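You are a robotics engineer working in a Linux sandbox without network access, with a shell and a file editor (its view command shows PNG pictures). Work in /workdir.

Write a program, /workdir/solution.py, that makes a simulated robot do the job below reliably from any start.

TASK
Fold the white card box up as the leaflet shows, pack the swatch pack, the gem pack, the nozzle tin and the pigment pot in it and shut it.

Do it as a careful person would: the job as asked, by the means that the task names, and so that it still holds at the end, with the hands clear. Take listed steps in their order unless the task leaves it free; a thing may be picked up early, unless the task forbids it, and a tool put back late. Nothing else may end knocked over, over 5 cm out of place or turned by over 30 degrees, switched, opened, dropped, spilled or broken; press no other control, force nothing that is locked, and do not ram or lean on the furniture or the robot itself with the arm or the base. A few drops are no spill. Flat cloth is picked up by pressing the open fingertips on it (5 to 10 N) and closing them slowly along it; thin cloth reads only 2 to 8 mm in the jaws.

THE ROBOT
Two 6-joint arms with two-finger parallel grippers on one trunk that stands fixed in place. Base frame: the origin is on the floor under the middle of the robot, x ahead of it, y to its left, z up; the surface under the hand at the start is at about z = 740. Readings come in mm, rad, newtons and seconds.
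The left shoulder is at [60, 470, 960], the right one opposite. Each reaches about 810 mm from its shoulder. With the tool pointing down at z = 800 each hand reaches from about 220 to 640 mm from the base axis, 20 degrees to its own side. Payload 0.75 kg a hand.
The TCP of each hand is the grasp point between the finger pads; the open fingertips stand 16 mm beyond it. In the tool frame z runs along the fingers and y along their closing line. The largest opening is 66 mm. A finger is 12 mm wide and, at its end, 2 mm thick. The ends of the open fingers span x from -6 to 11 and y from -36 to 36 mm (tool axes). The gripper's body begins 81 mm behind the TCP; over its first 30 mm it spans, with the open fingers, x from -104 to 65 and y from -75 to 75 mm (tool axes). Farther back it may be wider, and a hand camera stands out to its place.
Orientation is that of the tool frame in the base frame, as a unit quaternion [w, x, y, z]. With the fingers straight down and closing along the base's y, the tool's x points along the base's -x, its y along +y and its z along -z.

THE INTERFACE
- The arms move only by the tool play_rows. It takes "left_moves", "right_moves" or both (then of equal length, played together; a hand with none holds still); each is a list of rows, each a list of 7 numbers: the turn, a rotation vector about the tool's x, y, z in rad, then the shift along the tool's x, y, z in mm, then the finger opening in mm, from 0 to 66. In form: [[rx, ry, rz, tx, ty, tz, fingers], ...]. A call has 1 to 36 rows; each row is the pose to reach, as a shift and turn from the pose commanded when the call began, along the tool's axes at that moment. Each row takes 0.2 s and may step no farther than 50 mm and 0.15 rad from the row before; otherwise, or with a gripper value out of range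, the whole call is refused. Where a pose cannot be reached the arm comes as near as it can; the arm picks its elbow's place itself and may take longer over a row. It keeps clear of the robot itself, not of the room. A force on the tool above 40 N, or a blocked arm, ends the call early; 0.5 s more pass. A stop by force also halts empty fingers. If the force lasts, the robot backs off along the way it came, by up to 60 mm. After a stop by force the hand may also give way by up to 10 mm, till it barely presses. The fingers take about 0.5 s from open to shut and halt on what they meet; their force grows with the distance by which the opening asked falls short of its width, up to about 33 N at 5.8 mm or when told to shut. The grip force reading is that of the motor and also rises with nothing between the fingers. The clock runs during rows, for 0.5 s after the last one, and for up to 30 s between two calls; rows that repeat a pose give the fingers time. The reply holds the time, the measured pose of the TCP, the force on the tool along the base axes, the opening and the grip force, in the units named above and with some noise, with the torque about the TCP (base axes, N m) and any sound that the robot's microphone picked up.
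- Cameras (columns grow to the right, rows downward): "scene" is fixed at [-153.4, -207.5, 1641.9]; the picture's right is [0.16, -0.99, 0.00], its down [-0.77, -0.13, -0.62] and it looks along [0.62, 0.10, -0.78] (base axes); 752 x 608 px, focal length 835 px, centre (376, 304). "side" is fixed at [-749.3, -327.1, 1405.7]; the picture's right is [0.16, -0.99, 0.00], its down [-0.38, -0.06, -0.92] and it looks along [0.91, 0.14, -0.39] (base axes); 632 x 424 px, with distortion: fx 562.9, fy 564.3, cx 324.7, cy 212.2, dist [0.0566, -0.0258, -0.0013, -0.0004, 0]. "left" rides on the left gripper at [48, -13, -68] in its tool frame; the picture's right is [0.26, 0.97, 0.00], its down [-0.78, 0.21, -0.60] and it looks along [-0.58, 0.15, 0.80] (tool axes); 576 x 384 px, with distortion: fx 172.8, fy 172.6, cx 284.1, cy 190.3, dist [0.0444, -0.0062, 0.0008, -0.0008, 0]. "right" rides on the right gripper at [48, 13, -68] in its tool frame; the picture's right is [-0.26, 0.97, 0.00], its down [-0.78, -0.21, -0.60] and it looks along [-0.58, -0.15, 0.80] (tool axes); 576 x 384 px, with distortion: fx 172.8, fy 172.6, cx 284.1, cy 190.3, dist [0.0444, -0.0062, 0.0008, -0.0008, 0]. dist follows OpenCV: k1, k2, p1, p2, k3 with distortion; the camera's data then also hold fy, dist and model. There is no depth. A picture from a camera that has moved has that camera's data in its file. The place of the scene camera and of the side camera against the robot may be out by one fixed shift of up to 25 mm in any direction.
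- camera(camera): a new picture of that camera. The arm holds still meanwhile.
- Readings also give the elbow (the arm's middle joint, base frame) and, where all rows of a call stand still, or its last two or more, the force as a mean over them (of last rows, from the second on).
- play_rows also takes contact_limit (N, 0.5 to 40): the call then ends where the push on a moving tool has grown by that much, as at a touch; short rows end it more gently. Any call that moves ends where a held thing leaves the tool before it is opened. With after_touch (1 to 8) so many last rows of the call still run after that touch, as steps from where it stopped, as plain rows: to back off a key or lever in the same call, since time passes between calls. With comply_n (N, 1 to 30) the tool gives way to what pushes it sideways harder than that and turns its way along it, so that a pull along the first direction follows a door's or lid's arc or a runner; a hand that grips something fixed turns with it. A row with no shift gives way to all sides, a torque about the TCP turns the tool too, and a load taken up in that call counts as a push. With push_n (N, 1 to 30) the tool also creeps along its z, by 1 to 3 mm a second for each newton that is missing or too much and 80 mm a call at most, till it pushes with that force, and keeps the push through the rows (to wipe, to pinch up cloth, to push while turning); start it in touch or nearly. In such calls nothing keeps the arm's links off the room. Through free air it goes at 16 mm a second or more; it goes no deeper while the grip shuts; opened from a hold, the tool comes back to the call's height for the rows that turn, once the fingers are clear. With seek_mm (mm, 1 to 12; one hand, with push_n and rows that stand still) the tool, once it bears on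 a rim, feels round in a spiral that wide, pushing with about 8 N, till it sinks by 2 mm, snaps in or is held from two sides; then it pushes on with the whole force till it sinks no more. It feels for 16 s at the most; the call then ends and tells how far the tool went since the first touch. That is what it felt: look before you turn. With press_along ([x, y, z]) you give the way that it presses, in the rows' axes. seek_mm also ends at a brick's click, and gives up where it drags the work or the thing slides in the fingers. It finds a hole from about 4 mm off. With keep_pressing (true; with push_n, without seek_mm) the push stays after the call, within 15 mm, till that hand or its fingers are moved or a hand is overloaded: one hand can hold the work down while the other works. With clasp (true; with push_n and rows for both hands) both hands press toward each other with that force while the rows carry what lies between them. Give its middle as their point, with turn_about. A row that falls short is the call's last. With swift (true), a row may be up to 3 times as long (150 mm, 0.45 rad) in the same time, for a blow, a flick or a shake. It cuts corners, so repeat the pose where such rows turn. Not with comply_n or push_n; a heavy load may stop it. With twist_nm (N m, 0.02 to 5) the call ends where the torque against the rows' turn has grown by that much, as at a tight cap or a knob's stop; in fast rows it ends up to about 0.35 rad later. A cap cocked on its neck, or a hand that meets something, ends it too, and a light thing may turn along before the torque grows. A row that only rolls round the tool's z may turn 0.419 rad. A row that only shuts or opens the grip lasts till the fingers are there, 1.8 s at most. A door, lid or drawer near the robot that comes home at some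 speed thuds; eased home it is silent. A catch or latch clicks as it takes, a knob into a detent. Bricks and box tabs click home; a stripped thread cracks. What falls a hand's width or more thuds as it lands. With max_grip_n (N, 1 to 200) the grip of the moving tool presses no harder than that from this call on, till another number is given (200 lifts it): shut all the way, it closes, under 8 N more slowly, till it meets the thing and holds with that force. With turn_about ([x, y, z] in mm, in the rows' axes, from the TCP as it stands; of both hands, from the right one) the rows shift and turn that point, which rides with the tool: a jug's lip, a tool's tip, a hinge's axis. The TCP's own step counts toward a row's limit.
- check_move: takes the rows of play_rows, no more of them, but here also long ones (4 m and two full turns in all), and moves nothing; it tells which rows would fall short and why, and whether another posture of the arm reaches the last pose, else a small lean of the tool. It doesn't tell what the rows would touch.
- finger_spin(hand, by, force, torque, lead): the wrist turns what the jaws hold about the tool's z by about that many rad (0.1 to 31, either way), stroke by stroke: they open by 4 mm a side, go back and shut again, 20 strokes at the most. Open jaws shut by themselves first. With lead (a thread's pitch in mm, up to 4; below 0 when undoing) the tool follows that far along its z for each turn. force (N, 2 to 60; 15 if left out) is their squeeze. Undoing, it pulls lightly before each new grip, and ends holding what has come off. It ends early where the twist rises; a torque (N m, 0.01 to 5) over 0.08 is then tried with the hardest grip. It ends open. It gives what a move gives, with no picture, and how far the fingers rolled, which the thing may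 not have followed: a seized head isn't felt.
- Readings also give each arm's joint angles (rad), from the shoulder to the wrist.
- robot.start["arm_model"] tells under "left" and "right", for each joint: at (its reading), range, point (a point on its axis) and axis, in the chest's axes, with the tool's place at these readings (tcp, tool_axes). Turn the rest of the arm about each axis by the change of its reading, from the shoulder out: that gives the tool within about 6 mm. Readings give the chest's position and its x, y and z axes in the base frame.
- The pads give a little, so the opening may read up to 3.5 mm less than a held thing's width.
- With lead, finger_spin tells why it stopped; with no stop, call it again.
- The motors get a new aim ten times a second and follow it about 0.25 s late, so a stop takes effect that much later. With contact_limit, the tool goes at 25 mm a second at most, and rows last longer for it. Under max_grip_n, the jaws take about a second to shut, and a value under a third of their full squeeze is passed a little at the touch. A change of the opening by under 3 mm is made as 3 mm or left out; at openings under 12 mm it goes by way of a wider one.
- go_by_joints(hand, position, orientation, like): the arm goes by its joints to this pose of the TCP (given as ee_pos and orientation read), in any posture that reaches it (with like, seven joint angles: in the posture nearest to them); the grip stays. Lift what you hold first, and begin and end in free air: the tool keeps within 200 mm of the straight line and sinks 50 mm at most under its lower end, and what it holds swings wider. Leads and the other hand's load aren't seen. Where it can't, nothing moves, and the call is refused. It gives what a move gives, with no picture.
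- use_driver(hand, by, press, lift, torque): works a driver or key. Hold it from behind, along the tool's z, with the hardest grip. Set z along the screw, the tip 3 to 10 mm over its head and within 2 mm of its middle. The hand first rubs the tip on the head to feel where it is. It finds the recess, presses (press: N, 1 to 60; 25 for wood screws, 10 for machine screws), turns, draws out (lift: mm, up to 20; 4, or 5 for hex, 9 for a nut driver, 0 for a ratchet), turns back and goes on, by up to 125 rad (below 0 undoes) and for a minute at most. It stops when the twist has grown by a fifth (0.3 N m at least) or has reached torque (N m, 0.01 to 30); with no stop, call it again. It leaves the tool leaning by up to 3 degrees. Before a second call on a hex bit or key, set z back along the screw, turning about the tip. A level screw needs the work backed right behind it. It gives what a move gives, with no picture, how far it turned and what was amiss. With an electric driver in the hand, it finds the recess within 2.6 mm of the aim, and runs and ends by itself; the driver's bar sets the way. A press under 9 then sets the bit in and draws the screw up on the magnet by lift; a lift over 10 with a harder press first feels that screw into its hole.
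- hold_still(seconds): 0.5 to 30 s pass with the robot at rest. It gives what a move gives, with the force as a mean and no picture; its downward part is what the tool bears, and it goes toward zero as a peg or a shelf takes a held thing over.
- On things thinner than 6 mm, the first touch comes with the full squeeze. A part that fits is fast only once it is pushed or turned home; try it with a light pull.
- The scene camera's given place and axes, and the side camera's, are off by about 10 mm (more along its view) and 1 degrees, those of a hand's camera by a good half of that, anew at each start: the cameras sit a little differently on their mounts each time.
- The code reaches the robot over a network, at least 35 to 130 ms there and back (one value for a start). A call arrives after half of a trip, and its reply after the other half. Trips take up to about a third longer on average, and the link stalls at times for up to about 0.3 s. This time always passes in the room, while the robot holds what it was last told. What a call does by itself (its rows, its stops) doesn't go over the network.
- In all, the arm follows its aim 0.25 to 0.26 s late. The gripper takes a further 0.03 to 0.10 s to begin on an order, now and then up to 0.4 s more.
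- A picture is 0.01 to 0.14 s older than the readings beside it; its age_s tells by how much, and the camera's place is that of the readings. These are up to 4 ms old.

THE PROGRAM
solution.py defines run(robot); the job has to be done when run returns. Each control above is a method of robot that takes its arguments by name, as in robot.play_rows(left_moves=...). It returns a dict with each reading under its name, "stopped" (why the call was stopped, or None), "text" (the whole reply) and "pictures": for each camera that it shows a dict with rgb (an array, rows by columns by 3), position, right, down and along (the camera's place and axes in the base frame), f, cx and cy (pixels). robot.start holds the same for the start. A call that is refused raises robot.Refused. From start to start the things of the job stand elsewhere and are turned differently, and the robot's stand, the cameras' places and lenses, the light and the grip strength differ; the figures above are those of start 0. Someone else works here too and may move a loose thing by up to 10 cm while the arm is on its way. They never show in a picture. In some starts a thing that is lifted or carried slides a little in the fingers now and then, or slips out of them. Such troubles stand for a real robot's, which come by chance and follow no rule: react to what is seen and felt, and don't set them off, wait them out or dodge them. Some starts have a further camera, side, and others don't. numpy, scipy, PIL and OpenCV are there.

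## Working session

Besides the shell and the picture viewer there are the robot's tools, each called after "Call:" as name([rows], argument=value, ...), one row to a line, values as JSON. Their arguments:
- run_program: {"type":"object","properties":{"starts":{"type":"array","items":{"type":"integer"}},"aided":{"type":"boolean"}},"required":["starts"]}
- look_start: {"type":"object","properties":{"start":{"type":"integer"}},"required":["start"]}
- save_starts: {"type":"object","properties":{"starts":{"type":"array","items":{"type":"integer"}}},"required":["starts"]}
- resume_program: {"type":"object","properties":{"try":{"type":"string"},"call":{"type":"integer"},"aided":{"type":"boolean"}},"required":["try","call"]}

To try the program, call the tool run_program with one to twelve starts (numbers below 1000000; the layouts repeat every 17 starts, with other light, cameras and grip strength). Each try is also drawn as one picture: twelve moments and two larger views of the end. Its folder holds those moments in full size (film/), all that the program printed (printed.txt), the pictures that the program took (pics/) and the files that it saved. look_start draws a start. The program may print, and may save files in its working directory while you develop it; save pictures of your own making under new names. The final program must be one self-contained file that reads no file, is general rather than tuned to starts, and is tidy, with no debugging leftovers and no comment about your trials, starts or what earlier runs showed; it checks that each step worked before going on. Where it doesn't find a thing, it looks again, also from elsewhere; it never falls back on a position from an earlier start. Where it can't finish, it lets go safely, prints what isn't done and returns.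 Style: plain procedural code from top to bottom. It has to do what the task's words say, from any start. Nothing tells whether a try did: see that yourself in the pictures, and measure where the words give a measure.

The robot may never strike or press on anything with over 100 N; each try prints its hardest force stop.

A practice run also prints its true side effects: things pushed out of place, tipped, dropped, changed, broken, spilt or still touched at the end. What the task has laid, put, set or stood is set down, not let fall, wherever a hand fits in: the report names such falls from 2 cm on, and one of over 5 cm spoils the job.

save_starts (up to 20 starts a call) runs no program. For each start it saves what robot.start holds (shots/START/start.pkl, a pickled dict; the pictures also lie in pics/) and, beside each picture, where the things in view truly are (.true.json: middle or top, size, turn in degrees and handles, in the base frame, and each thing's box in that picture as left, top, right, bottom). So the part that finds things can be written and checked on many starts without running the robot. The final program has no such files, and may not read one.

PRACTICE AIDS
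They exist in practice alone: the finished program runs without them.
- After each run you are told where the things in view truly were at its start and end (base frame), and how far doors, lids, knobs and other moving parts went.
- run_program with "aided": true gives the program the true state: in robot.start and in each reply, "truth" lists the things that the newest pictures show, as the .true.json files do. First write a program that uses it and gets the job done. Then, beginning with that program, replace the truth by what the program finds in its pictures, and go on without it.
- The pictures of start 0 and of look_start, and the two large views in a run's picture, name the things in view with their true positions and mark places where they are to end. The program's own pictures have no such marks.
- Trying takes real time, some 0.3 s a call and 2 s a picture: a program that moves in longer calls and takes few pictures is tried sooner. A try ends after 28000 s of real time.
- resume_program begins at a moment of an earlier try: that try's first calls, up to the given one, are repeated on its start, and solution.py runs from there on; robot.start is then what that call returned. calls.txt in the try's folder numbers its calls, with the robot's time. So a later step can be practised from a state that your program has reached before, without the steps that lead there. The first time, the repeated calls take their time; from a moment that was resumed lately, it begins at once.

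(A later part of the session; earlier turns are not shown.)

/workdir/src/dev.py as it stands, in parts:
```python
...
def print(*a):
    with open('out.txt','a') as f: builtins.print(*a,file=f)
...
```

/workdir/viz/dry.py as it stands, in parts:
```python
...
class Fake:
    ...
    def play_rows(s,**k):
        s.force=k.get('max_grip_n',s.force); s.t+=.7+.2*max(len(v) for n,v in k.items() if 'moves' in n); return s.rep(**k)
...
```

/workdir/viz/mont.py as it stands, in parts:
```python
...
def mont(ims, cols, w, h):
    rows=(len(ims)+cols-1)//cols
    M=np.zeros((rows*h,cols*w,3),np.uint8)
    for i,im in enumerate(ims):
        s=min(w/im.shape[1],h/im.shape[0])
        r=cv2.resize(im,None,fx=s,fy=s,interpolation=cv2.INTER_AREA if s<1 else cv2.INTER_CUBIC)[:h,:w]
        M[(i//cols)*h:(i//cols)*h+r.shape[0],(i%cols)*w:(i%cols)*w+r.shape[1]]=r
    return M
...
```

View /workdir/runs/082_start112/film.png

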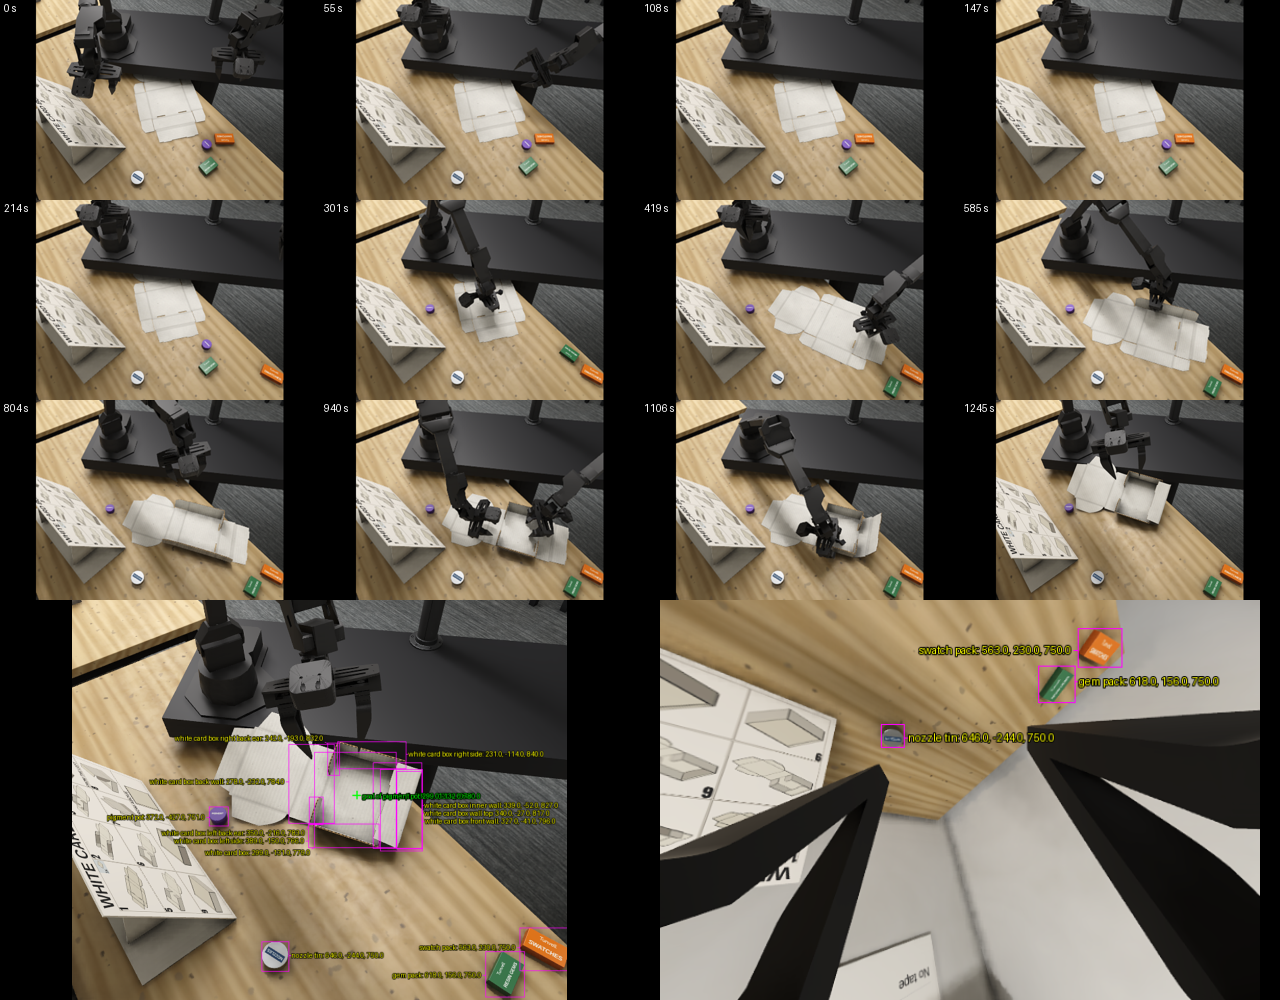

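```bash
cd /workdir; sed -n 480,590p runs/082_start112/calls.txt | awk '{printf "%s:%s:%s  ", $1,$2,substr($4,1,4)} END{print ""}'; cat runs/082_start112/printed.txt | cut -c1-250; python3 - <<'E'
import sys; sys.path.insert(0,'viz')
from mont import mont
import glob,cv2
fs=sorted(glob.glob('runs/082_start112/pics/*.png'))[-16:-4]
print(fs)
E
cat viz/mont.py; cat src/dev.py
```

```text
480:1002.3:play  481:1005.1:play  482:1007.1:play  483:1008.7:play  484:1010.1:play  485:1011.7:play  486:1020.1:play  487:1023.5:play  488:1027.2:hold  489:1029.8:play  490:1031.0:play  491:1032.2:play  492:1033.5:play  493:1035.2:play  494:1038.5:play  495:1039.9:play  496:1040.0:came  497:1041.5:play  498:1041.6:came  499:1049.7:play  500:1053.8:play  501:1053.8:came  502:1055.7:play  503:1057.3:play  504:1058.9:play  505:1060.3:play  506:1061.1:play  507:1062.9:play  508:1066.5:hold  509:1067.3:play  510:1068.9:play  511:1070.1:play  512:1071.8:play  513:1075.8:play  514:1078.6:play  515:1078.7:came  516:1080.1:play  517:1080.2:came  518:1085.9:play  519:1089.5:play  520:1089.6:came  521:1091.4:play  522:1093.0:play  523:1094.6:play  524:1096.2:play  525:1097.6:play  526:1098.5:play  527:1100.5:play  528:1104.1:hold  529:1104.9:play  530:1106.5:play  531:1107.7:play  532:1109.2:play  533:1111.8:play  534:1111.9:came  535:1113.6:play  536:1113.7:came  537:1119.4:play  538:1119.5:came  539:1121.4:play  540:1123.0:play  541:1124.6:play  542:1126.2:play  543:1127.6:play  544:1128.4:play  545:1131.2:play  546:1132.6:play  547:1134.2:play  548:1141.8:play  549:1143.6:play  550:1145.2:play  551:1146.9:play  552:1147.9:play  553:1151.5:hold  554:1152.3:play  555:1154.9:hold  556:1155.7:play  557:1157.1:play  558:1158.7:play  559:1166.9:play  560:1168.5:play  561:1169.7:play  562:1170.5:play  563:1171.9:play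  564:1173.1:play  565:1174.3:play  566:1177.0:hold  567:1178.3:play  568:1180.9:hold  569:1181.7:play  570:1184.3:hold  571:1185.6:play  572:1186.4:play  573:1187.2:play  574:1188.5:play  575:1191.1:hold  576:1192.5:play  577:1195.1:hold  578:1196.5:play  579:1197.4:play  580:1198.6:play  581:1200.3:play  582:1201.7:play  583:1202.9:play  584:1204.7:play  585:1205.6:go_b  586:1210.5:play  587:1211.3:go_b  588:1212.9:play  589:1213.0:came  590:1214.8:play  
Looking again: right hand out of reach, approached as far as the arm can row 12 (row 12: the arm would meet the robot's body; short by 5.0 mm and 0.087 rad)
Trying again: the box is not where it was
Trying again: stopped in row 9 (right hand): the force on the tool passed its limit at 40 N (the readings are from after the stop); the commanded pose is now the measured one
Trying again: stopped in row 5 (right hand): the force on the tool passed its limit at 40 N (the readings are from after the stop); the commanded pose is now the measured one
Stopped: the box is not to be seen. Not done: fold and lock the front wall; fold the wings, the flap and the lid; pack the four items; shut the box.
['runs/082_start112/pics/552_right.png', 'runs/082_start112/pics/566_left.png', 'runs/082_start112/pics/568_left.png', 'runs/082_start112/pics/571_right.png', 'runs/082_start112/pics/586_right.png', 'runs/082_start112/pics/588_right.png', 'runs/082_start112/pics/590_right.png', 'runs/082_start112/pics/642_left.png', 'runs/082_start112/pics/644_left.png', 'runs/082_start112/pics/646_left.png', 'runs/082_start112/pics/649_left.png', 'runs/082_start112/pics/651_left.png']
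import pickle, numpy as np, cv2, sys
def mont(ims, cols, w, h):
    rows=(len(ims)+cols-1)//cols
    M=np.zeros((rows*h,cols*w,3),np.uint8)
    for i,im in enumerate(ims):
        s=min(w/im.shape[1],h/im.shape[0])
        r=cv2.resize(im,None,fx=s,fy=s,interpolation=cv2.INTER_AREA if s<1 else cv2.INTER_CUBIC)[:h,:w]
        M[(i//cols)*h:(i//cols)*h+r.shape[0],(i%cols)*w:(i%cols)*w+r.shape[1]]=r
    return M
if __name__=='__main__':
    for k,rg in enumerate([range(1,7),range(7,13),range(13,17)]):
        ims=[]
        for s in rg:
            d=pickle.load(open(f'shots/{s}/start.pkl','rb'))
            im=d['pictures']['scene']['rgb'][...,::-1].copy()
            cv2.putText(im,str(s),(10,30),0,1,(0,0,255),2)
            ims.append(im)
        cv2.imwrite(f'viz/scene{k}.png',mont(ims,3,660,534))

import pickle, os, time, traceback, builtins
def print(*a):
    with open('out.txt','a') as f: builtins.print(*a,file=f)
np.set_printoptions(precision=1, suppress=True, linewidth=200)
LOG=[]
SHORT={'right side':'S+','left side':'S-','right front ear':'F+','left front ear':'F-','right back ear':'B+','left back ear':'B-','front wall':'fw','wall top':'top','inner wall':'in','back wall':'bw','lid':'lid','right lid wing':'W+','left lid wing':'W-','lid flap':'flap'}
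def fmt(v,d=0): return ','.join('%.*f'%(d,x) for x in v)
def pl(x): return fmt(np.array(x[:3])*[1,1,57.3])
class Spy:
    def __init__(s,robot,n=0): s.r=robot; s.start=robot.start; s.Refused=robot.Refused; s.n=n; s.truth={}; s.fresh={}; s.see(robot.start)
    def see(s,r):
        for t in r.get('truth') or []: k=t['name'].replace('white card box ',''); s.truth[k]=s.fresh[k]=t
    def __getattr__(s,k):
        def f(**kw):
            s.n+=1
            try: r=getattr(s.r,k)(**kw)
            except s.Refused as e: print('   ## refused',s.n,k,str(e)[:150]); raise
            for a in r:
                if 'out of reach' in a or not any(w in a for w in ('left','right','chest','clock','stopped','text','pictures','truth','taken','head pan','stops so far')): print('   ##',s.n,a,str(r[a])[:90])
            if r.get('stopped') and ('held thing' not in r['stopped'] or S.held): print('   ##',s.n,r['stopped'][:90])
            if k=='camera': s.see(r)
            LOG.append(dict(n=s.n,call=k,kw=kw if k=='camera' else None,r={a:b for a,b in r.items() if a not in('pictures','text')},arm={h:dict(vars(a)) for h,a in S.arm.items()},B=S.B,ang=dict(S.ang),items=dict(S.items),fast=set(S.fast),packed=set(S.packed),ranges=getattr(S,'ranges',None),by=[x.name for x in traceback.extract_stack()[-6:-1]]))
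            return r
        return f
def mark(name):
    wait(0.5); pickle.dump((S.robot.n,{k:v for k,v in vars(S).items() if k!='robot'}),open('state_%s.pkl'%name,'wb')); pickle.dump(LOG,open('log.pkl','wb'))
    open('state_%s.key'%name,'w').write('%.1f %s'%(S.reading['clock'],S.reading['left_ee_pos']))
    print('== %s call %d t %.0f'%(name,S.robot.n,S.reading['clock']))
def restore(robot,path):
    n,d=pickle.load(open(path,'rb')); vars(S).update(d); S.robot=Spy(robot,n)
def box_err():
    b=S.robot.truth.get('white card box')
    if not b: return ''
    d=place_of(S.B)-[*b['centre'][:2],np.radians(b['yaw']-90),740]; d[2]=(d[2]+np.pi)%(2*np.pi)-np.pi
    return 'err '+fmt(d[:3]*[1,1,57.3])+(' TILT %d'%b['tilt'] if b['tilt']>1 else '')
def peek(tag='',cams=('scene',)):
    S.robot.fresh={}
    for c in cams: S.robot.camera(camera=c)
    t=S.robot.fresh; b=t.get('white card box')
    print('  [%d] %s:'%(S.robot.n,tag),b and fmt([*b['centre'],(b['yaw']-90)%360,b['tilt']]),' '.join('%s=%d'%(s,t[k]['now']) for k,s in SHORT.items() if k in t and abs(t[k]['now'])>1))
def ang(cam,*names):
    S.robot.fresh={}; S.robot.camera(camera=cam); t=S.robot.fresh; b=t.get('white card box')
    return ' '.join('%s=%.1f'%(s,t[k]['now']) for k,s in SHORT.items() if k in t and s in names)+(' box %d %d %d %d'%(*b['centre'],(b['yaw']-90)%360) if b else '')
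def tell(h,tag=''):
    Bi=inv(S.B); a=apply(Bi@where(h),TIP); print('   ',S.robot.n,tag,h[0],fmt(a),'miss',fmt(a-apply(Bi@aimed(h),TIP),1),'F',fmt(Bi[:3,:3]@S.reading[h+'_wrist_force']),'w%.0f f%.0f'%(S.reading[h+'_grip_width'],S.reading[h+'_finger_force']))
def item_errs():
    t=S.robot.truth
    return ' '.join('%s %s'%(k[:3],fmt(T[:2,3]-t[k]['centre'][:2])+(':%d'%((np.degrees(place_of(T)[2])-t[k]['yaw']+90)%180-90) if 'pack' in k else '')) for k,T in S.items.items() if k in t)
def hook(name,after=None,before=None):
    f=globals()[name]
    def g(*a,**k):
        if before: before(*a,**k)
        r=f(*a,**k)
        if after: after(r,*a,**k)
        return r
    globals()[name]=g
SHOWN={}
def after_look(pics,ranges=None,*a,**k):
    t=S.robot.fresh; out=[]
    for n,s in SHORT.items():
        v=t[n]['now'] if n in t else np.nan
        if n in (ranges or {}) or abs(S.ang[n]-v)>4 or abs(v-SHOWN.get(n,0))>3: out.append('%s=%.0f/%.0f'%(s,S.ang[n],v)); SHOWN[n]=v
    print('    look[%d] n%d %s %s %s'%(S.robot.n,len(pics),pl(place_of(S.B)),box_err(),' '.join(out)))
def before_look(ranges=None,*a,**k): S.robot.fresh={}; S.ranges=ranges or {}
hook('look',after_look,before_look)
def said(n): return lambda *a,**k: print('  [%d] %s %s'%(S.robot.n,n,' '.join(SHORT.get(x,str(x)) for x in a if isinstance(x,(str,int)))))
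for n in 'nip_up lay_over fold_ear raise_front lock_front raise_lid shut_lid press_lid press_wall carry_item slide_leg seek_item overview'.split(): hook(n,None,said(n))
hook('keep_views',lambda r,fits: print('    views',' '.join('%s%d/%d'%(f.hand[0],f.agree,f.count) for f in fits),'| res',fmt(r,1),box_err(),'z%.1f'%S.B[2,3]))
hook('survey',lambda *a: print('    items',item_errs(),'| leaflet',fmt(S.leaflet[10]),'walls',len(S.walls)))
hook('hover_over',lambda o,name,p: print('    hover',o.hand[0],item_errs().partition(name[:3])[2].split(' ')[1:2],'to',fmt(o.goal[:3,3])))
def steps(last=99):
    for k,(what,step) in list(enumerate(STEPS))[S.first:last]:
        step(); mark(str(k+1))
    if last>=len(STEPS):
        for h in SIDE: park(h)
def harness(robot,body,src=None):
    import glob
    if robot.start['clock']>0:
        d='/workdir/runs/%s/log.pkl'%src[0]; L=pickle.load(open(d,'rb')); i=[e['n'] for e in L].index(src[1])
        states=[(pickle.load(open(f,'rb')),f) for f in glob.glob(d[:-7]+'state_[0-9].pkl')]
        (n,st),f=max([s for s in states if s[0][0]<=src[1]],key=lambda s:s[0][0])
        S.former={}; vars(S).update(st); S.first=int(f[-5]); S.robot=Spy(robot,src[1])
        if n<src[1]:
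            e,nx=L[i],L[min(i+1,len(L)-1)]
            assert e['call'] in('camera','hold_still')
            S.arm={h:SimpleNamespace(**a) for h,a in e['arm'].items()}
            S.B,S.ang,S.items,S.fast=nx['B'],dict(nx['ang']),dict(nx['items']),set(nx['fast']); S.packed=set(nx.get('packed',S.packed))
            note(next(x['r'] for x in L[i::-1] if 'left_ee_pos' in x['r']))
        pickle.dump((src[1],{k:v for k,v in vars(S).items() if k!='robot'}),open('state_%d.pkl'%S.first,'wb'))
        print('from',src,'step',S.first+1)
    else: begin(Spy(robot)); S.first=0
    try: body()
    except Exception as e:
        print('FAIL',repr(e)[:200],' < '.join('%s:%d'%(f.name,f.lineno) for f in traceback.extract_tb(e.__traceback__)[::-1] if f.name not in('g','f','<lambda>'))[:400]); mark('fail')
    pickle.dump(LOG,open('log.pkl','wb')); builtins.print(open('out.txt').read()[-60:])
def pick(robot,cases):
    def gap(src):
        e=[e for e in pickle.load(open('/workdir/runs/%s/log.pkl'%src[0],'rb')) if e['n']<=src[1] and 'clock' in e['r']][-1]
        return abs(e['r']['clock']-robot.start['clock'])
    src=min(cases,key=gap); harness(robot,cases[src],src)
```

```bash
cd /workdir; python3 - <<'E'
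import sys; sys.path.insert(0,'viz')
from mont import mont
import glob,cv2
fs=sorted(glob.glob('runs/082_start112/pics/*.png'))[-13:-4]
ims=[]
for f in fs:
    im=cv2.imread(f); cv2.putText(im,f.split('/')[-1],(10,30),0,0.8,(0,0,255),2); ims.append(im)
cv2.imwrite('viz/a.png',mont(ims,3,480,320))
E
```

```text
(no output)
```

View /workdir/viz/a.png

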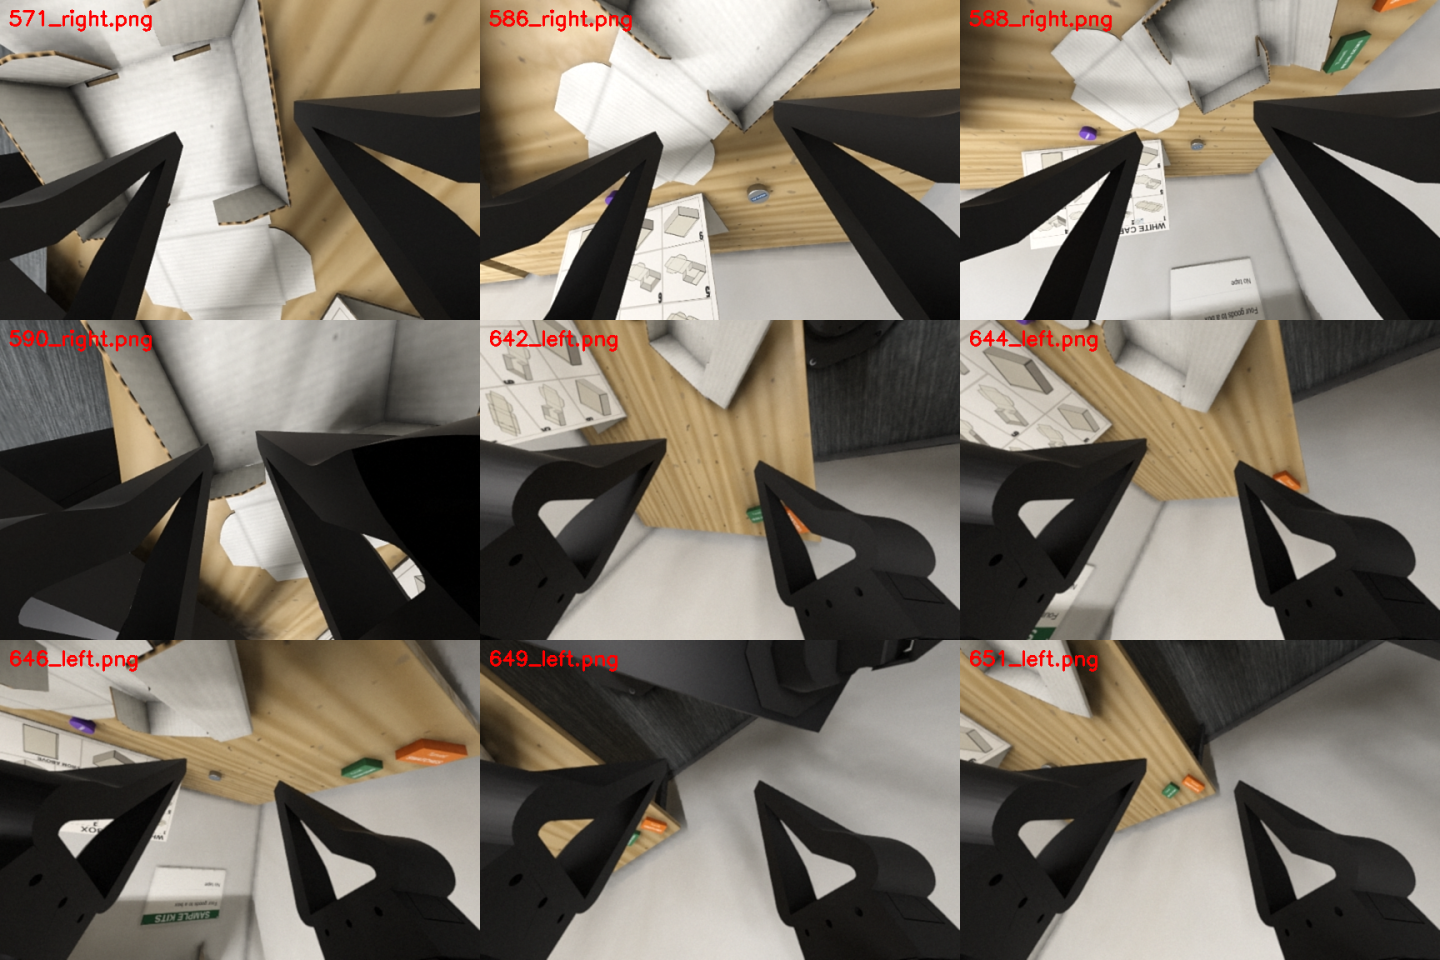

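```bash
cd /workdir; cat > viz/peek_solution.py <<'E'
def run(robot):
    s=robot.start
    print({k:v for k,v in s.items() if k not in('pictures','text','truth','arm_model') and 'chest' not in k and 'elbow' not in k})
    for c in ('scene','left','right'):
        r=robot.camera(camera=c)
E
cp viz/peek_solution.py solution.py
```

```text
(no output)
```

Call:
resume_program(try="082_start112", call=580)

```text
start 112: the program ran to its end; ended at 1199 s after 3 calls; force stops 1, the hardest at 40 N; side effects: kit box is still touched; kit box front is still touched; kit box roll is still touched; kit box inner is still touched; picture: runs/083_start112/film.png
truly, at the start (base frame, mm): white card box middle [293.0, -180.0, 741.0], turned 111.0 degrees; swatch pack middle [448.0, 64.0, 750.0], turned -82.0 degrees; white card box inside top [291.0, -181.0, 743.0], turned 111.0 degrees; gem pack middle [567.0, 3.0, 750.0], turned 135.0 degrees; nozzle tin middle [646.0, -244.0, 750.0], turned -113.0 degrees; pigment pot middle [484.0, -5.0, 751.0], turned -135.0 degrees; box leaflet middle [488.0, -539.0, 873.0], turned -127.0 degrees; white card box right front ear middle [347.0, -37.0, 741.0], turned to -0.0 degrees (shut 90.0, open 0.0); white card box left front ear middle [429.0, -248.0, 741.0], turned to -0.0 degrees (shut 90.0, open 0.0); white card box left side middle [334.0, -285.0, 741.0], turned to -0.0 degrees (shut 90.0, open 0.0); white card box right side middle [251.0, -75.0, 741.0], turned to -0.0 degrees (shut 90.0, open 0.0); white card box wall top middle [417.0, -132.0, 741.0], turned to -0.0 degrees (shut 90.0, open 0.0); white card box front wall middle [389.0, -142.0, 741.0], turned to -0.0 degrees (shut 90.0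, open 0.0); white card box inner wall middle [444.0, -121.0, 741.0], turned to -0.0 degrees (shut 90.0, open 0.0); white card box left back ear middle [238.0, -323.0, 741.0], turned to 0.0 degrees (shut 90.0, open 0.0); white card box right back ear middle [156.0, -112.0, 741.0], turned to 0.0 degrees (shut 90.0, open 0.0)
truly, at the end (base frame, mm): white card box middle [420.0, -48.0, 759.0], turned -180.0 degrees; swatch pack middle [563.0, 230.0, 750.0], turned 66.0 degrees; white card box inside top [420.0, -50.0, 761.0], turned -180.0 degrees; gem pack middle [618.0, 156.0, 750.0], turned 152.0 degrees; nozzle tin middle [646.0, -244.0, 750.0], turned -113.0 degrees; pigment pot middle [376.0, -422.0, 751.0], turned 97.0 degrees; white card box left front ear middle [481.0, 26.0, 778.0], turned to 89.6 degrees (shut 90.0, open 0.0); white card box right front ear middle [367.0, 25.0, 795.0], turned to 89.6 degrees (shut 90.0, open 0.0); white card box front wall middle [424.0, 29.0, 786.0], turned to 89.7 degrees (shut 90.0, open 0.0); white card box inner wall middle [424.0, 22.0, 788.0], turned to 102.5 degrees (shut 90.0, open 0.0); white card box wall top middle [428.0, 25.0, 813.0], turned to 77.8 degrees (shut 90.0, open 0.0); white card box left side middle [510.0, -48.0, 772.0], turned to 88.8 degrees (shut 90.0, open 0.0); white card box right side middle [338.0, -48.0, 799.0], turned to 88.8 degrees (shut 90.0, open 0.0); white card box left back ear middle [481.0, -121.0, 777.0], turned to 90.7 degrees (shut 90.0, open 0.0); white card box right back ear middle [367.0, -122.0, 795.0], turned to 89.2 degrees (shut 90.0, open 0.0); white card box back wall middle [420.0, -151.0, 759.0], turned to 0.8 degrees (shut 90.0, open 0.0)
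truly, parts that move: white card box right front ear turns from 90 (shut) to 0 (open) degrees: -0 at the start, -16.4 to 157.8 on the way, 89.6 at the end; white card box left front ear turns from 90 (shut) to 0 (open) degrees: -0 at the start, -17.1 to 160.7 on the way, 89.6 at the end; white card box left side turns from 90 (shut) to 0 (open) degrees: -0 at the start, -0 to 142.6 on the way, 88.8 at the end; white card box right side turns from 90 (shut) to 0 (open) degrees: -0 at the start, -0 to 142.2 on the way, 88.8 at the end; white card box wall top turns from 90 (shut) to 0 (open) degrees: -0 at the start, -0.2 to 80 on the way, 77.8 at the end; white card box front wall turns from 90 (shut) to 0 (open) degrees: -0 at the start, -0.1 to 94.6 on the way, 89.7 at the end; white card box inner wall turns from 90 (shut) to 0 (open) degrees: -0 at the start, -0 to 124.6 on the way, 102.5 at the end; white card box left back ear turns from 90 (shut) to 0 (open) degrees: 0 at the start, -17.1 to 159.7 on the way, 90.7 at the end
{'stopped': None, 'clock': 1198.6, 'left_ee_pos': [478.9, 33.7, 771.6], 'left_orientation': [0.047, 0.073, 0.996, -0.023], 'left_wrist_force': [-8.3, 1.2, 3.8], 'left_wrist_torque': [-0.09, -0.02, 0.03], 'left_grip_width': 12.0, 'left_finger_force': 3.5, 'left_joint angles': [0.815, 1.098, 0.0, 0.719, -0.031, 1.225, 0.677], 'right_ee_pos': [367.5, 15.5, 831.8], 'right_orientation': [-0.276, 0.801, -0.502, 0.176], 'right_wrist_force': [8.3, 7.7, -7.2], 'right_wrist_torque': [0.16, 0.02, 0.1], 'right_grip_width': 0.0, 'right_finger_force': 11.3, 'right_joint angles': [1.145, 0.654, 0.0, 1.532, -0.826, 0.576, -0.253], "right joints allow a turn about the tool's z of": [3.316, -2.793], 'stops so far': '1, the hardest at 40 N'}
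```

```bash
cd /workdir; cp old/solution_082.py solution.py; python3 - <<'E'
import sys; sys.path.insert(0,'viz')
from mont import mont
import glob,cv2
fs=sorted(glob.glob('runs/083_start112/pics/*.png'))[-3:]
ims=[]
for f in fs:
    im=cv2.imread(f); cv2.putText(im,f.split('/')[-1],(10,30),0,0.8,(0,0,255),2); ims.append(im)
cv2.imwrite('viz/a.png',mont(ims,3,600,480))
E
ls runs/083_start112/film
```

```text
00_0s.png
01_55s.png
02_108s.png
03_147s.png
04_214s.png
05_301s.png
06_419s.png
07_585s.png
08_804s.png
09_940s.png
10_1106s.png
11_1199s.png
```

View /workdir/viz/a.png

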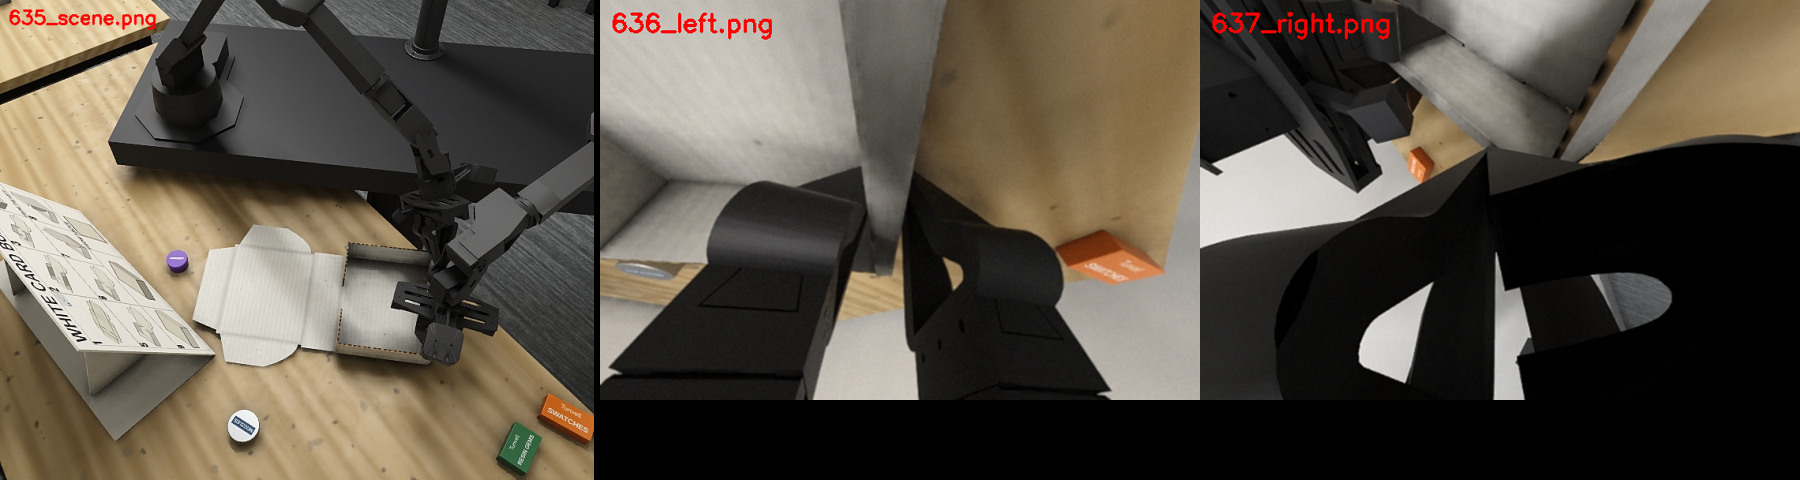

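```bash
cd /workdir; python3 - <<'E'
import numpy as np, json
from scipy.spatial.transform import Rotation as Rot
np.set_printoptions(precision=2,suppress=True)
w,x,y,z=[-0.276, 0.801, -0.502, 0.176]
R=Rot.from_quat([x,y,z,w]).as_matrix(); print(R)
p=np.array([367.5,15.5,831.8])+R@[3.6,0,16]; print(p)
roll=np.arctan2(799-772,510-338); print(np.degrees(roll))
u=np.array([0,1,0.]); v=np.array([-np.cos(roll),0,np.sin(roll)]); n=np.cross(u,v)
B=np.array([u,v,n]); print(B@(p-[420,-48,757.5])); print(B@R)
import cv2
im=cv2.imread('runs/083_start112/pics/637_right.png'); im=cv2.resize(im[40:260,150:450],None,fx=4,fy=4,interpolation=cv2.INTER_CUBIC); im=np.clip((im/255.)**0.6*255,0,255).astype('uint8')
i2=cv2.imread('runs/083_start112/pics/636_left.png'); i2=cv2.resize(i2,(1200,800)); 
cv2.imwrite('viz/a.png',im)
E
cat viz/locks.py | head -40
```

```text
[[ 0.43 -0.71  0.56]
 [-0.9  -0.34  0.27]
 [ 0.   -0.62 -0.79]]
[378.    16.5  819.24]
8.921301654441667
[64.5  51.06 54.48]
[[-0.9  -0.34  0.27]
 [-0.43  0.6  -0.67]
 [ 0.07 -0.72 -0.69]]
exec(open('/workdir/viz/lg.py').read().split("if __name__")[0])
def locks(run):
    L=log(run); ns=[n for n,e in L.items() if 'lock_front' in e['by'] and e['call']!='camera' and 'swing' not in e['by']]
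    groups=np.split(ns,np.where(np.diff(ns)>8)[0]+1)
    for g in groups:
        s=''; started=False
        for n in g:
            e=L[n]; at(e); Bi=inv(S.B)
            hs=sorted(SIDE,key=lambda h:-apply(Bi@where(h),TIP)[2])
            if e['by'][-2]=='set_grip' and not started: started=True; h=max(SIDE,key=lambda h:apply(Bi@where(h),TIP)[0]); o=OTHER[h]
            if started and (e['by'][-1]=='wait' or e['r'].get('heard') or 'arrive' in e['by'] or e['by'][-2:]==['move','play'] and e['by'][-3]=='lock_front'):
                p=apply(Bi@where(h),TIP); T=where(o); c=apply(Bi@T,TIP+[5*np.clip(8*(-UP@T[:3,0]),-1,1),0,0])
                s+=' |%d P%s w%.1f f%.0f Fz%.0f'%(n,fmt(p),e['r'][h+'_grip_width'],e['r'][h+'_finger_force'],e['r'][h+'_wrist_force'][2])
                if c[0]>60: s+=' Q%s F%s'%(fmt(c,1),fmt(Bi[:3,:3]@e['r'][o+'_wrist_force']))
                s+=' '+str(e['r'].get('heard') or '')
        print(run,s)
for r in sys.argv[1:]: locks(r)
```

View /workdir/viz/a.png

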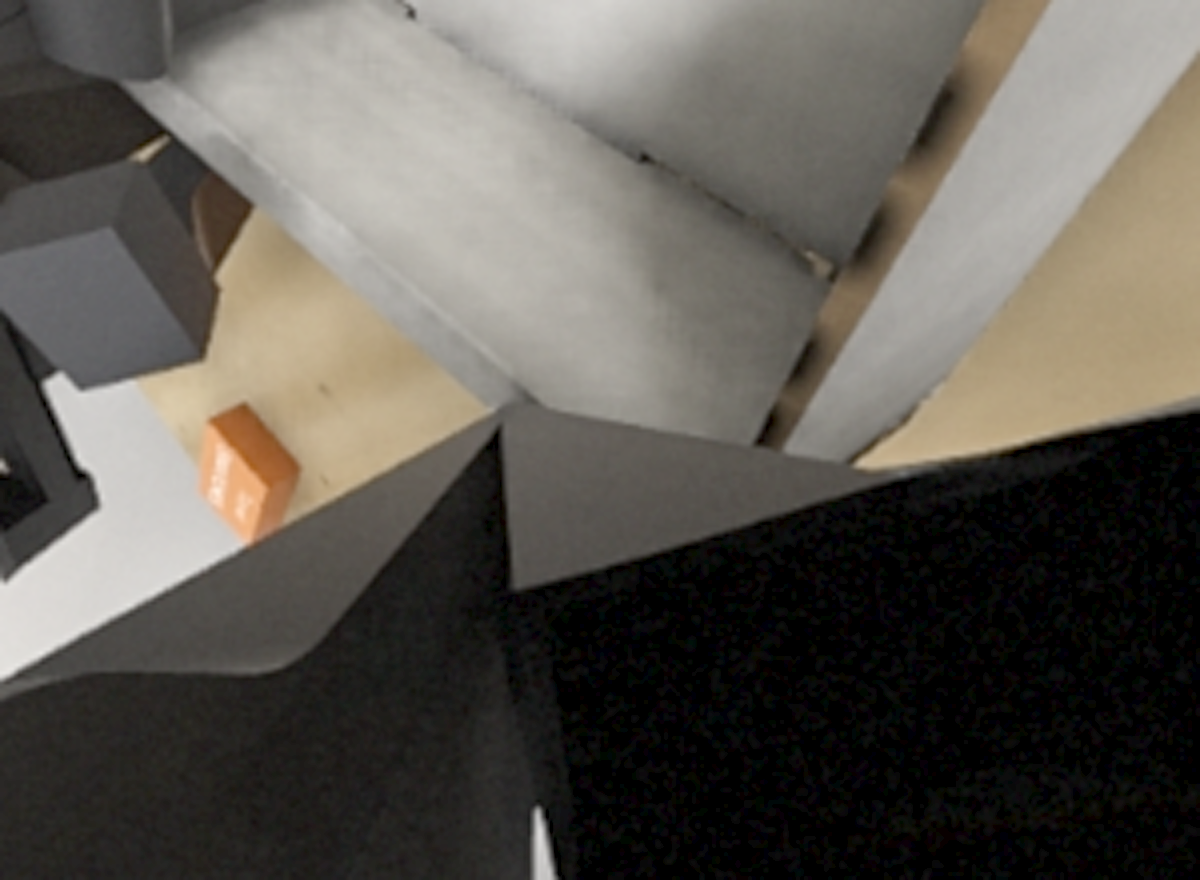

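```bash
cd /workdir; cat > solution.py <<'E'
def run(robot):
    def say(tag,r):
        t={x['name'].replace('white card box ',''):x for x in r.get('truth') or []}
        print(tag,[(k,r[k]) for k in ('right_ee_pos','right_wrist_force','right_grip_width','left_ee_pos','left_grip_width','heard') if k in r], [(k,t[k]['centre'],t[k].get('now')) for k in ('white card box','wall top','inner wall') if k in t])
    say('start',robot.start); print(robot.start['right_orientation'])
    for c in ('scene','left','right'):
        r=robot.camera(camera=c)
    say('pic',r)
E
```

```text
(no output)
```

Call:
resume_program(try="082_start112", call=577, aided=true)

```text
start 112: the program ran to its end; ended at 1196 s after 3 calls; force stops 1, the hardest at 40 N; side effects: kit box roll is still touched; kit box inner is still touched; picture: runs/084_start112/film.png
truly, at the start (base frame, mm): white card box middle [293.0, -180.0, 741.0], turned 111.0 degrees; swatch pack middle [448.0, 64.0, 750.0], turned -82.0 degrees; white card box inside top [291.0, -181.0, 743.0], turned 111.0 degrees; gem pack middle [567.0, 3.0, 750.0], turned 135.0 degrees; nozzle tin middle [646.0, -244.0, 750.0], turned -113.0 degrees; pigment pot middle [484.0, -5.0, 751.0], turned -135.0 degrees; box leaflet middle [488.0, -539.0, 873.0], turned -127.0 degrees; white card box right front ear middle [347.0, -37.0, 741.0], turned to -0.0 degrees (shut 90.0, open 0.0); white card box left front ear middle [429.0, -248.0, 741.0], turned to -0.0 degrees (shut 90.0, open 0.0); white card box left side middle [334.0, -285.0, 741.0], turned to -0.0 degrees (shut 90.0, open 0.0); white card box right side middle [251.0, -75.0, 741.0], turned to -0.0 degrees (shut 90.0, open 0.0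); white card box wall top middle [417.0, -132.0, 741.0], turned to -0.0 degrees (shut 90.0, open 0.0); white card box front wall middle [389.0, -142.0, 741.0], turned to -0.0 degrees (shut 90.0, open 0.0); white card box inner wall middle [444.0, -121.0, 741.0], turned to -0.0 degrees (shut 90.0, open 0.0); white card box left back ear middle [238.0, -323.0, 741.0], turned to 0.0 degrees (shut 90.0, open 0.0); white card box right back ear middle [156.0, -112.0, 741.0], turned to 0.0 degrees (shut 90.0, open 0.0)
truly, at the end (base frame, mm): white card box middle [432.0, -36.0, 742.0], turned 171.0 degrees; swatch pack middle [563.0, 230.0, 750.0], turned 66.0 degrees; white card box inside top [432.0, -37.0, 743.0], turned 171.0 degrees; gem pack middle [618.0, 156.0, 750.0], turned 152.0 degrees; nozzle tin middle [646.0, -244.0, 750.0], turned -113.0 degrees; pigment pot middle [376.0, -422.0, 751.0], turned 97.0 degrees; white card box left front ear middle [501.0, 27.0, 769.0], turned to 89.6 degrees (shut 90.0, open 0.0); white card box inner wall middle [444.0, 33.0, 769.0], turned to 99.4 degrees (shut 90.0, open 0.0); white card box front wall middle [445.0, 40.0, 768.0], turned to 90.0 degrees (shut 90.0, open 0.0); white card box right front ear middle [387.0, 46.0, 769.0], turned to 89.6 degrees (shut 90.0, open 0.0); white card box wall top middle [444.0, 37.0, 795.0], turned to 80.0 degrees (shut 90.0, open 0.0); white card box right side middle [346.0, -21.0, 768.0], turned to 88.8 degrees (shut 90.0, open 0.0); white card box left side middle [518.0, -50.0, 768.0], turned to 88.8 degrees (shut 90.0, open 0.0); white card box left back ear middle [477.0, -117.0, 769.0], turned to 90.8 degrees (shut 90.0, open 0.0); white card box right back ear middle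 [363.0, -99.0, 769.0], turned to 89.3 degrees (shut 90.0, open 0.0); white card box back wall middle [415.0, -137.0, 742.0], turned to -0.1 degrees (shut 90.0, open 0.0)
truly, parts that move: white card box right front ear turns from 90 (shut) to 0 (open) degrees: -0 at the start, -16.4 to 157.8 on the way, 89.6 at the end; white card box left front ear turns from 90 (shut) to 0 (open) degrees: -0 at the start, -17.1 to 160.7 on the way, 89.6 at the end; white card box left side turns from 90 (shut) to 0 (open) degrees: -0 at the start, -0 to 142.6 on the way, 88.8 at the end; white card box right side turns from 90 (shut) to 0 (open) degrees: -0 at the start, -0 to 142.2 on the way, 88.8 at the end; white card box wall top turns from 90 (shut) to 0 (open) degrees: -0 at the start, -0.2 to 80 on the way, 80 at the end; white card box front wall turns from 90 (shut) to 0 (open) degrees: -0 at the start, -0.1 to 94.6 on the way, 90 at the end; white card box inner wall turns from 90 (shut) to 0 (open) degrees: -0 at the start, -0 to 124.6 on the way, 99.4 at the end; white card box left back ear turns from 90 (shut) to 0 (open) degrees: 0 at the start, -17.1 to 159.7 on the way, 90.8 at the end
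start [('right_ee_pos', [384.4, 35.6, 805.6]), ('right_wrist_force', [-3.0, -2.3, 29.9]), ('right_grip_width', 0.0), ('left_ee_pos', [485.5, 38.9, 772.0]), ('left_grip_width', 11.0)] [('white card box', [432.0, -36.0, 742.0], None), ('wall top', [444.0, 37.0, 795.0], 80.0), ('inner wall', [444.0, 33.0, 769.0], 99.4)]
[-0.28, 0.805, -0.494, 0.172]
pic [] [('white card box', [432.0, -36.0, 742.0], None), ('wall top', [444.0, 37.0, 795.0], 80.0), ('inner wall', [444.0, 33.0, 769.0], 99.4)]
```

```bash
cd /workdir; cat > viz/head.py <<'E'
def say(robot,tag,r):
    c=robot.camera(camera='scene')
    t={x['name'].replace('white card box ',''):x for x in c.get('truth') or []}
    print(tag,r.get('stopped'),[r[k] for k in ('right_ee_pos','right_wrist_force','right_grip_width','right_finger_force','left_ee_pos','left_grip_width','heard') if k in r], [(k,t[k]['centre'],t[k].get('now')) for k in ('white card box','wall top','inner wall','right side') if k in t])
E
(cat viz/head.py; cat <<'E'
def run(robot):
    say(robot,'start',robot.start)
    robot.camera(camera='right')
    say(robot,'open',robot.play_rows(right_moves=[[0,0,0,0,0,0,14]]*3))
    robot.camera(camera='right')
    say(robot,'back',robot.play_rows(right_moves=[[0,0,0,0,0,-k*13,14] for k in (1,2,3)]))
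E
) > solution.py
```

```text
(no output)
```

Call:
resume_program(try="082_start112", call=579, aided=true)

```text
start 112: the program ran to its end; ended at 1201 s after 7 calls; force stops 0; side effects: kit box is still touched; kit box front is still touched; kit box roll is still touched; kit box inner is still touched; picture: runs/085_start112/film.png
truly, at the start (base frame, mm): white card box middle [293.0, -180.0, 741.0], turned 111.0 degrees; swatch pack middle [448.0, 64.0, 750.0], turned -82.0 degrees; white card box inside top [291.0, -181.0, 743.0], turned 111.0 degrees; gem pack middle [567.0, 3.0, 750.0], turned 135.0 degrees; nozzle tin middle [646.0, -244.0, 750.0], turned -113.0 degrees; pigment pot middle [484.0, -5.0, 751.0], turned -135.0 degrees; box leaflet middle [488.0, -539.0, 873.0], turned -127.0 degrees; white card box right front ear middle [347.0, -37.0, 741.0], turned to -0.0 degrees (shut 90.0, open 0.0); white card box left front ear middle [429.0, -248.0, 741.0], turned to -0.0 degrees (shut 90.0, open 0.0); white card box left side middle [334.0, -285.0, 741.0], turned to -0.0 degrees (shut 90.0, open 0.0); white card box right side middle [251.0, -75.0, 741.0], turned to -0.0 degrees (shut 90.0, open 0.0); white card box wall top middle [417.0, -132.0, 741.0], turned to -0.0 degrees (shut 90.0, open 0.0); white card box front wall middle [389.0, -142.0, 741.0], turned to -0.0 degrees (shut 90.0, open 0.0); white card box inner wall middle [444.0, -121.0, 741.0], turned to -0.0 degrees (shut 90.0, open 0.0); white card box left back ear middle [238.0, -323.0, 741.0], turned to 0.0 degrees (shut 90.0, open 0.0); white card box right back ear middle [156.0, -112.0, 741.0], turned to 0.0 degrees (shut 90.0, open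 0.0)
truly, at the end (base frame, mm): white card box middle [409.0, -44.0, 764.0], turned 177.0 degrees; swatch pack middle [563.0, 230.0, 750.0], turned 66.0 degrees; white card box inside top [410.0, -45.0, 765.0], turned 177.0 degrees; gem pack middle [618.0, 156.0, 750.0], turned 152.0 degrees; nozzle tin middle [646.0, -244.0, 750.0], turned -113.0 degrees; pigment pot middle [376.0, -422.0, 751.0], turned 97.0 degrees; white card box front wall middle [419.0, 32.0, 791.0], turned to 89.8 degrees (shut 90.0, open 0.0); white card box inner wall middle [419.0, 26.0, 793.0], turned to 105.8 degrees (shut 90.0, open 0.0); white card box wall top middle [425.0, 29.0, 817.0], turned to 74.1 degrees (shut 90.0, open 0.0); white card box left side middle [500.0, -49.0, 771.0], turned to 88.8 degrees (shut 90.0, open 0.0); white card box right side middle [330.0, -40.0, 809.0], turned to 88.8 degrees (shut 90.0, open 0.0); white card box left back ear middle [467.0, -120.0, 777.0], turned to 90.7 degrees (shut 90.0, open 0.0); white card box right back ear middle [355.0, -115.0, 802.0], turned to 89.2 degrees (shut 90.0, open 0.0); white card box back wall middle [404.0, -147.0, 764.0], turned to 2.1 degrees (shut 90.0, open 0.0); white card box left lid wing middle [499.0, -253.0, 747.0], turned to 1.7 degrees (shut 90.0, open 0.0); white card box lid middle [399.0, -244.0, 768.0], turned to 1.1 degrees (shut 90.0, open 0.0)
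truly, parts that move: white card box right front ear turns from 90 (shut) to 0 (open) degrees: -0 at the start, -0 to 89.7 on the way, 89.6 at the end; white card box left front ear turns from 90 (shut) to 0 (open) degrees: -0 at the start, -0 to -0 on the way, -0 at the end; white card box left side turns from 90 (shut) to 0 (open) degrees: -0 at the start, -0 to 88.8 on the way, 88.8 at the end; white card box right side turns from 90 (shut) to 0 (open) degrees: -0 at the start, -0 to 88.8 on the way, 88.8 at the end; white card box wall top turns from 90 (shut) to 0 (open) degrees: -0 at the start, -0 to 80 on the way, 74.1 at the end; white card box front wall turns from 90 (shut) to 0 (open) degrees: -0 at the start, -0 to 90.1 on the way, 89.8 at the end; white card box inner wall turns from 90 (shut) to 0 (open) degrees: -0 at the start, -0 to 105.8 on the way, 105.8 at the end; white card box left back ear turns from 90 (shut) to 0 (open) degrees: 0 at the start, 0 to 90.8 on the way, 90.7 at the end
start None [[385.2, 35.1, 816.5], [0.1, 2.1, -3.7], 0.0, 11.4, [485.2, 38.8, 771.8], 11.0] [('white card box', [432.0, -36.0, 749.0], None), ('wall top', [446.0, 36.0, 802.0], 79.6), ('inner wall', [444.0, 33.0, 777.0], 99.5), ('right side', [348.0, -24.0, 781.0], 88.8)]
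open None [[385.5, 34.9, 817.4], [1.2, 2.2, -4.4], 14.0, 0.2, [484.9, 38.5, 771.7], 11.0] [('white card box', [432.0, -37.0, 745.0], None), ('wall top', [442.0, 35.0, 802.0], 77.0), ('inner wall', [441.0, 32.0, 776.0], 102.0), ('right side', [346.0, -26.0, 772.0], 88.8)]
back None [[370.1, 24.9, 845.3], [6.9, 7.6, -5.9], 13.8, 0.1, [480.0, 34.0, 771.6], 11.5] [('white card box', [409.0, -44.0, 764.0], None), ('wall top', [425.0, 29.0, 817.0], 74.1), ('inner wall', [419.0, 26.0, 793.0], 105.8), ('right side', [330.0, -39.0, 809.0], 88.8)]
```

```bash
cd /workdir; cp old/solution_082.py solution.py; python3 - <<'E'
import sys; sys.path.insert(0,'viz')
from mont import mont
import glob,cv2,numpy as np
fs=sorted(glob.glob('runs/085_start112/pics/*right.png'))[-2:]+sorted(glob.glob('runs/084_start112/pics/*left.png'))[-1:]
ims=[]
for f in fs:
    im=cv2.imread(f)[60:260,150:450] if 'right' in f else cv2.imread(f)[0:200,150:450]; im=np.clip((im/255.)**0.7*255,0,255).astype('uint8'); ims.append(im)
cv2.imwrite('viz/a.png',mont(ims,3,600,400))
E
```

```text
(no output)
```

View /workdir/viz/a.png

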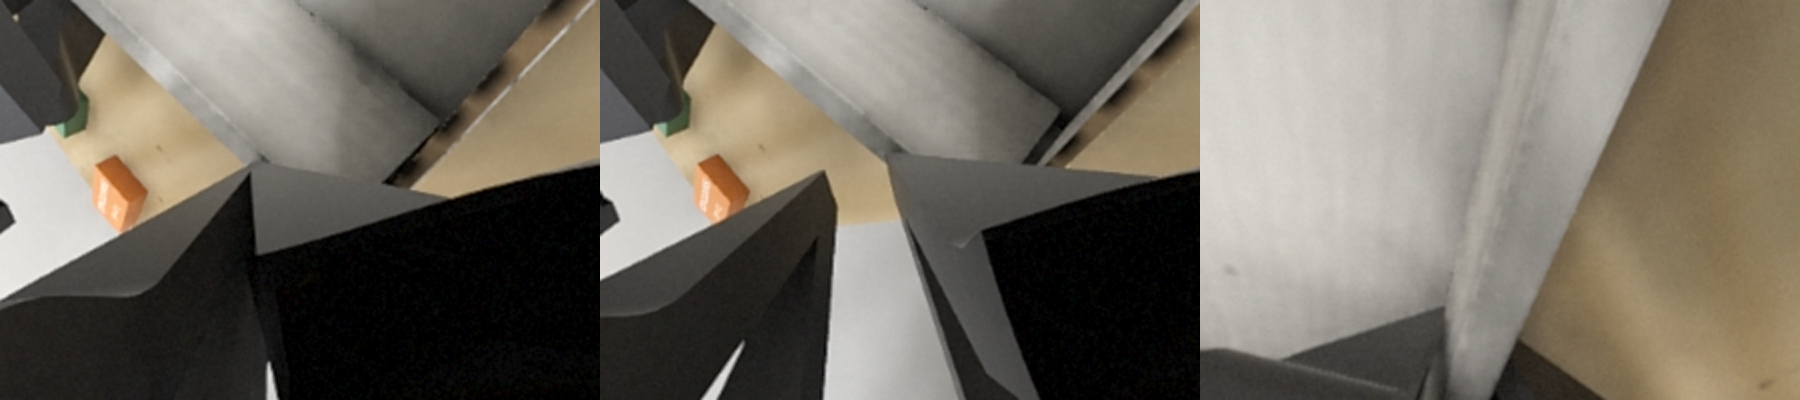

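```bash
cd /workdir; (cat viz/head.py; cat <<'E'
def run(robot):
    say(robot,'pinch',robot.play_rows(left_moves=[[0,0,0,0,0,0,0]]*3,max_grip_n=200))
    for k in range(6):
        say(robot,'back',robot.play_rows(right_moves=[[0,0,0,0,0,-k*4,0] for k in (1,2,3)]))
E
) > solution.py
```

```text
(no output)
```

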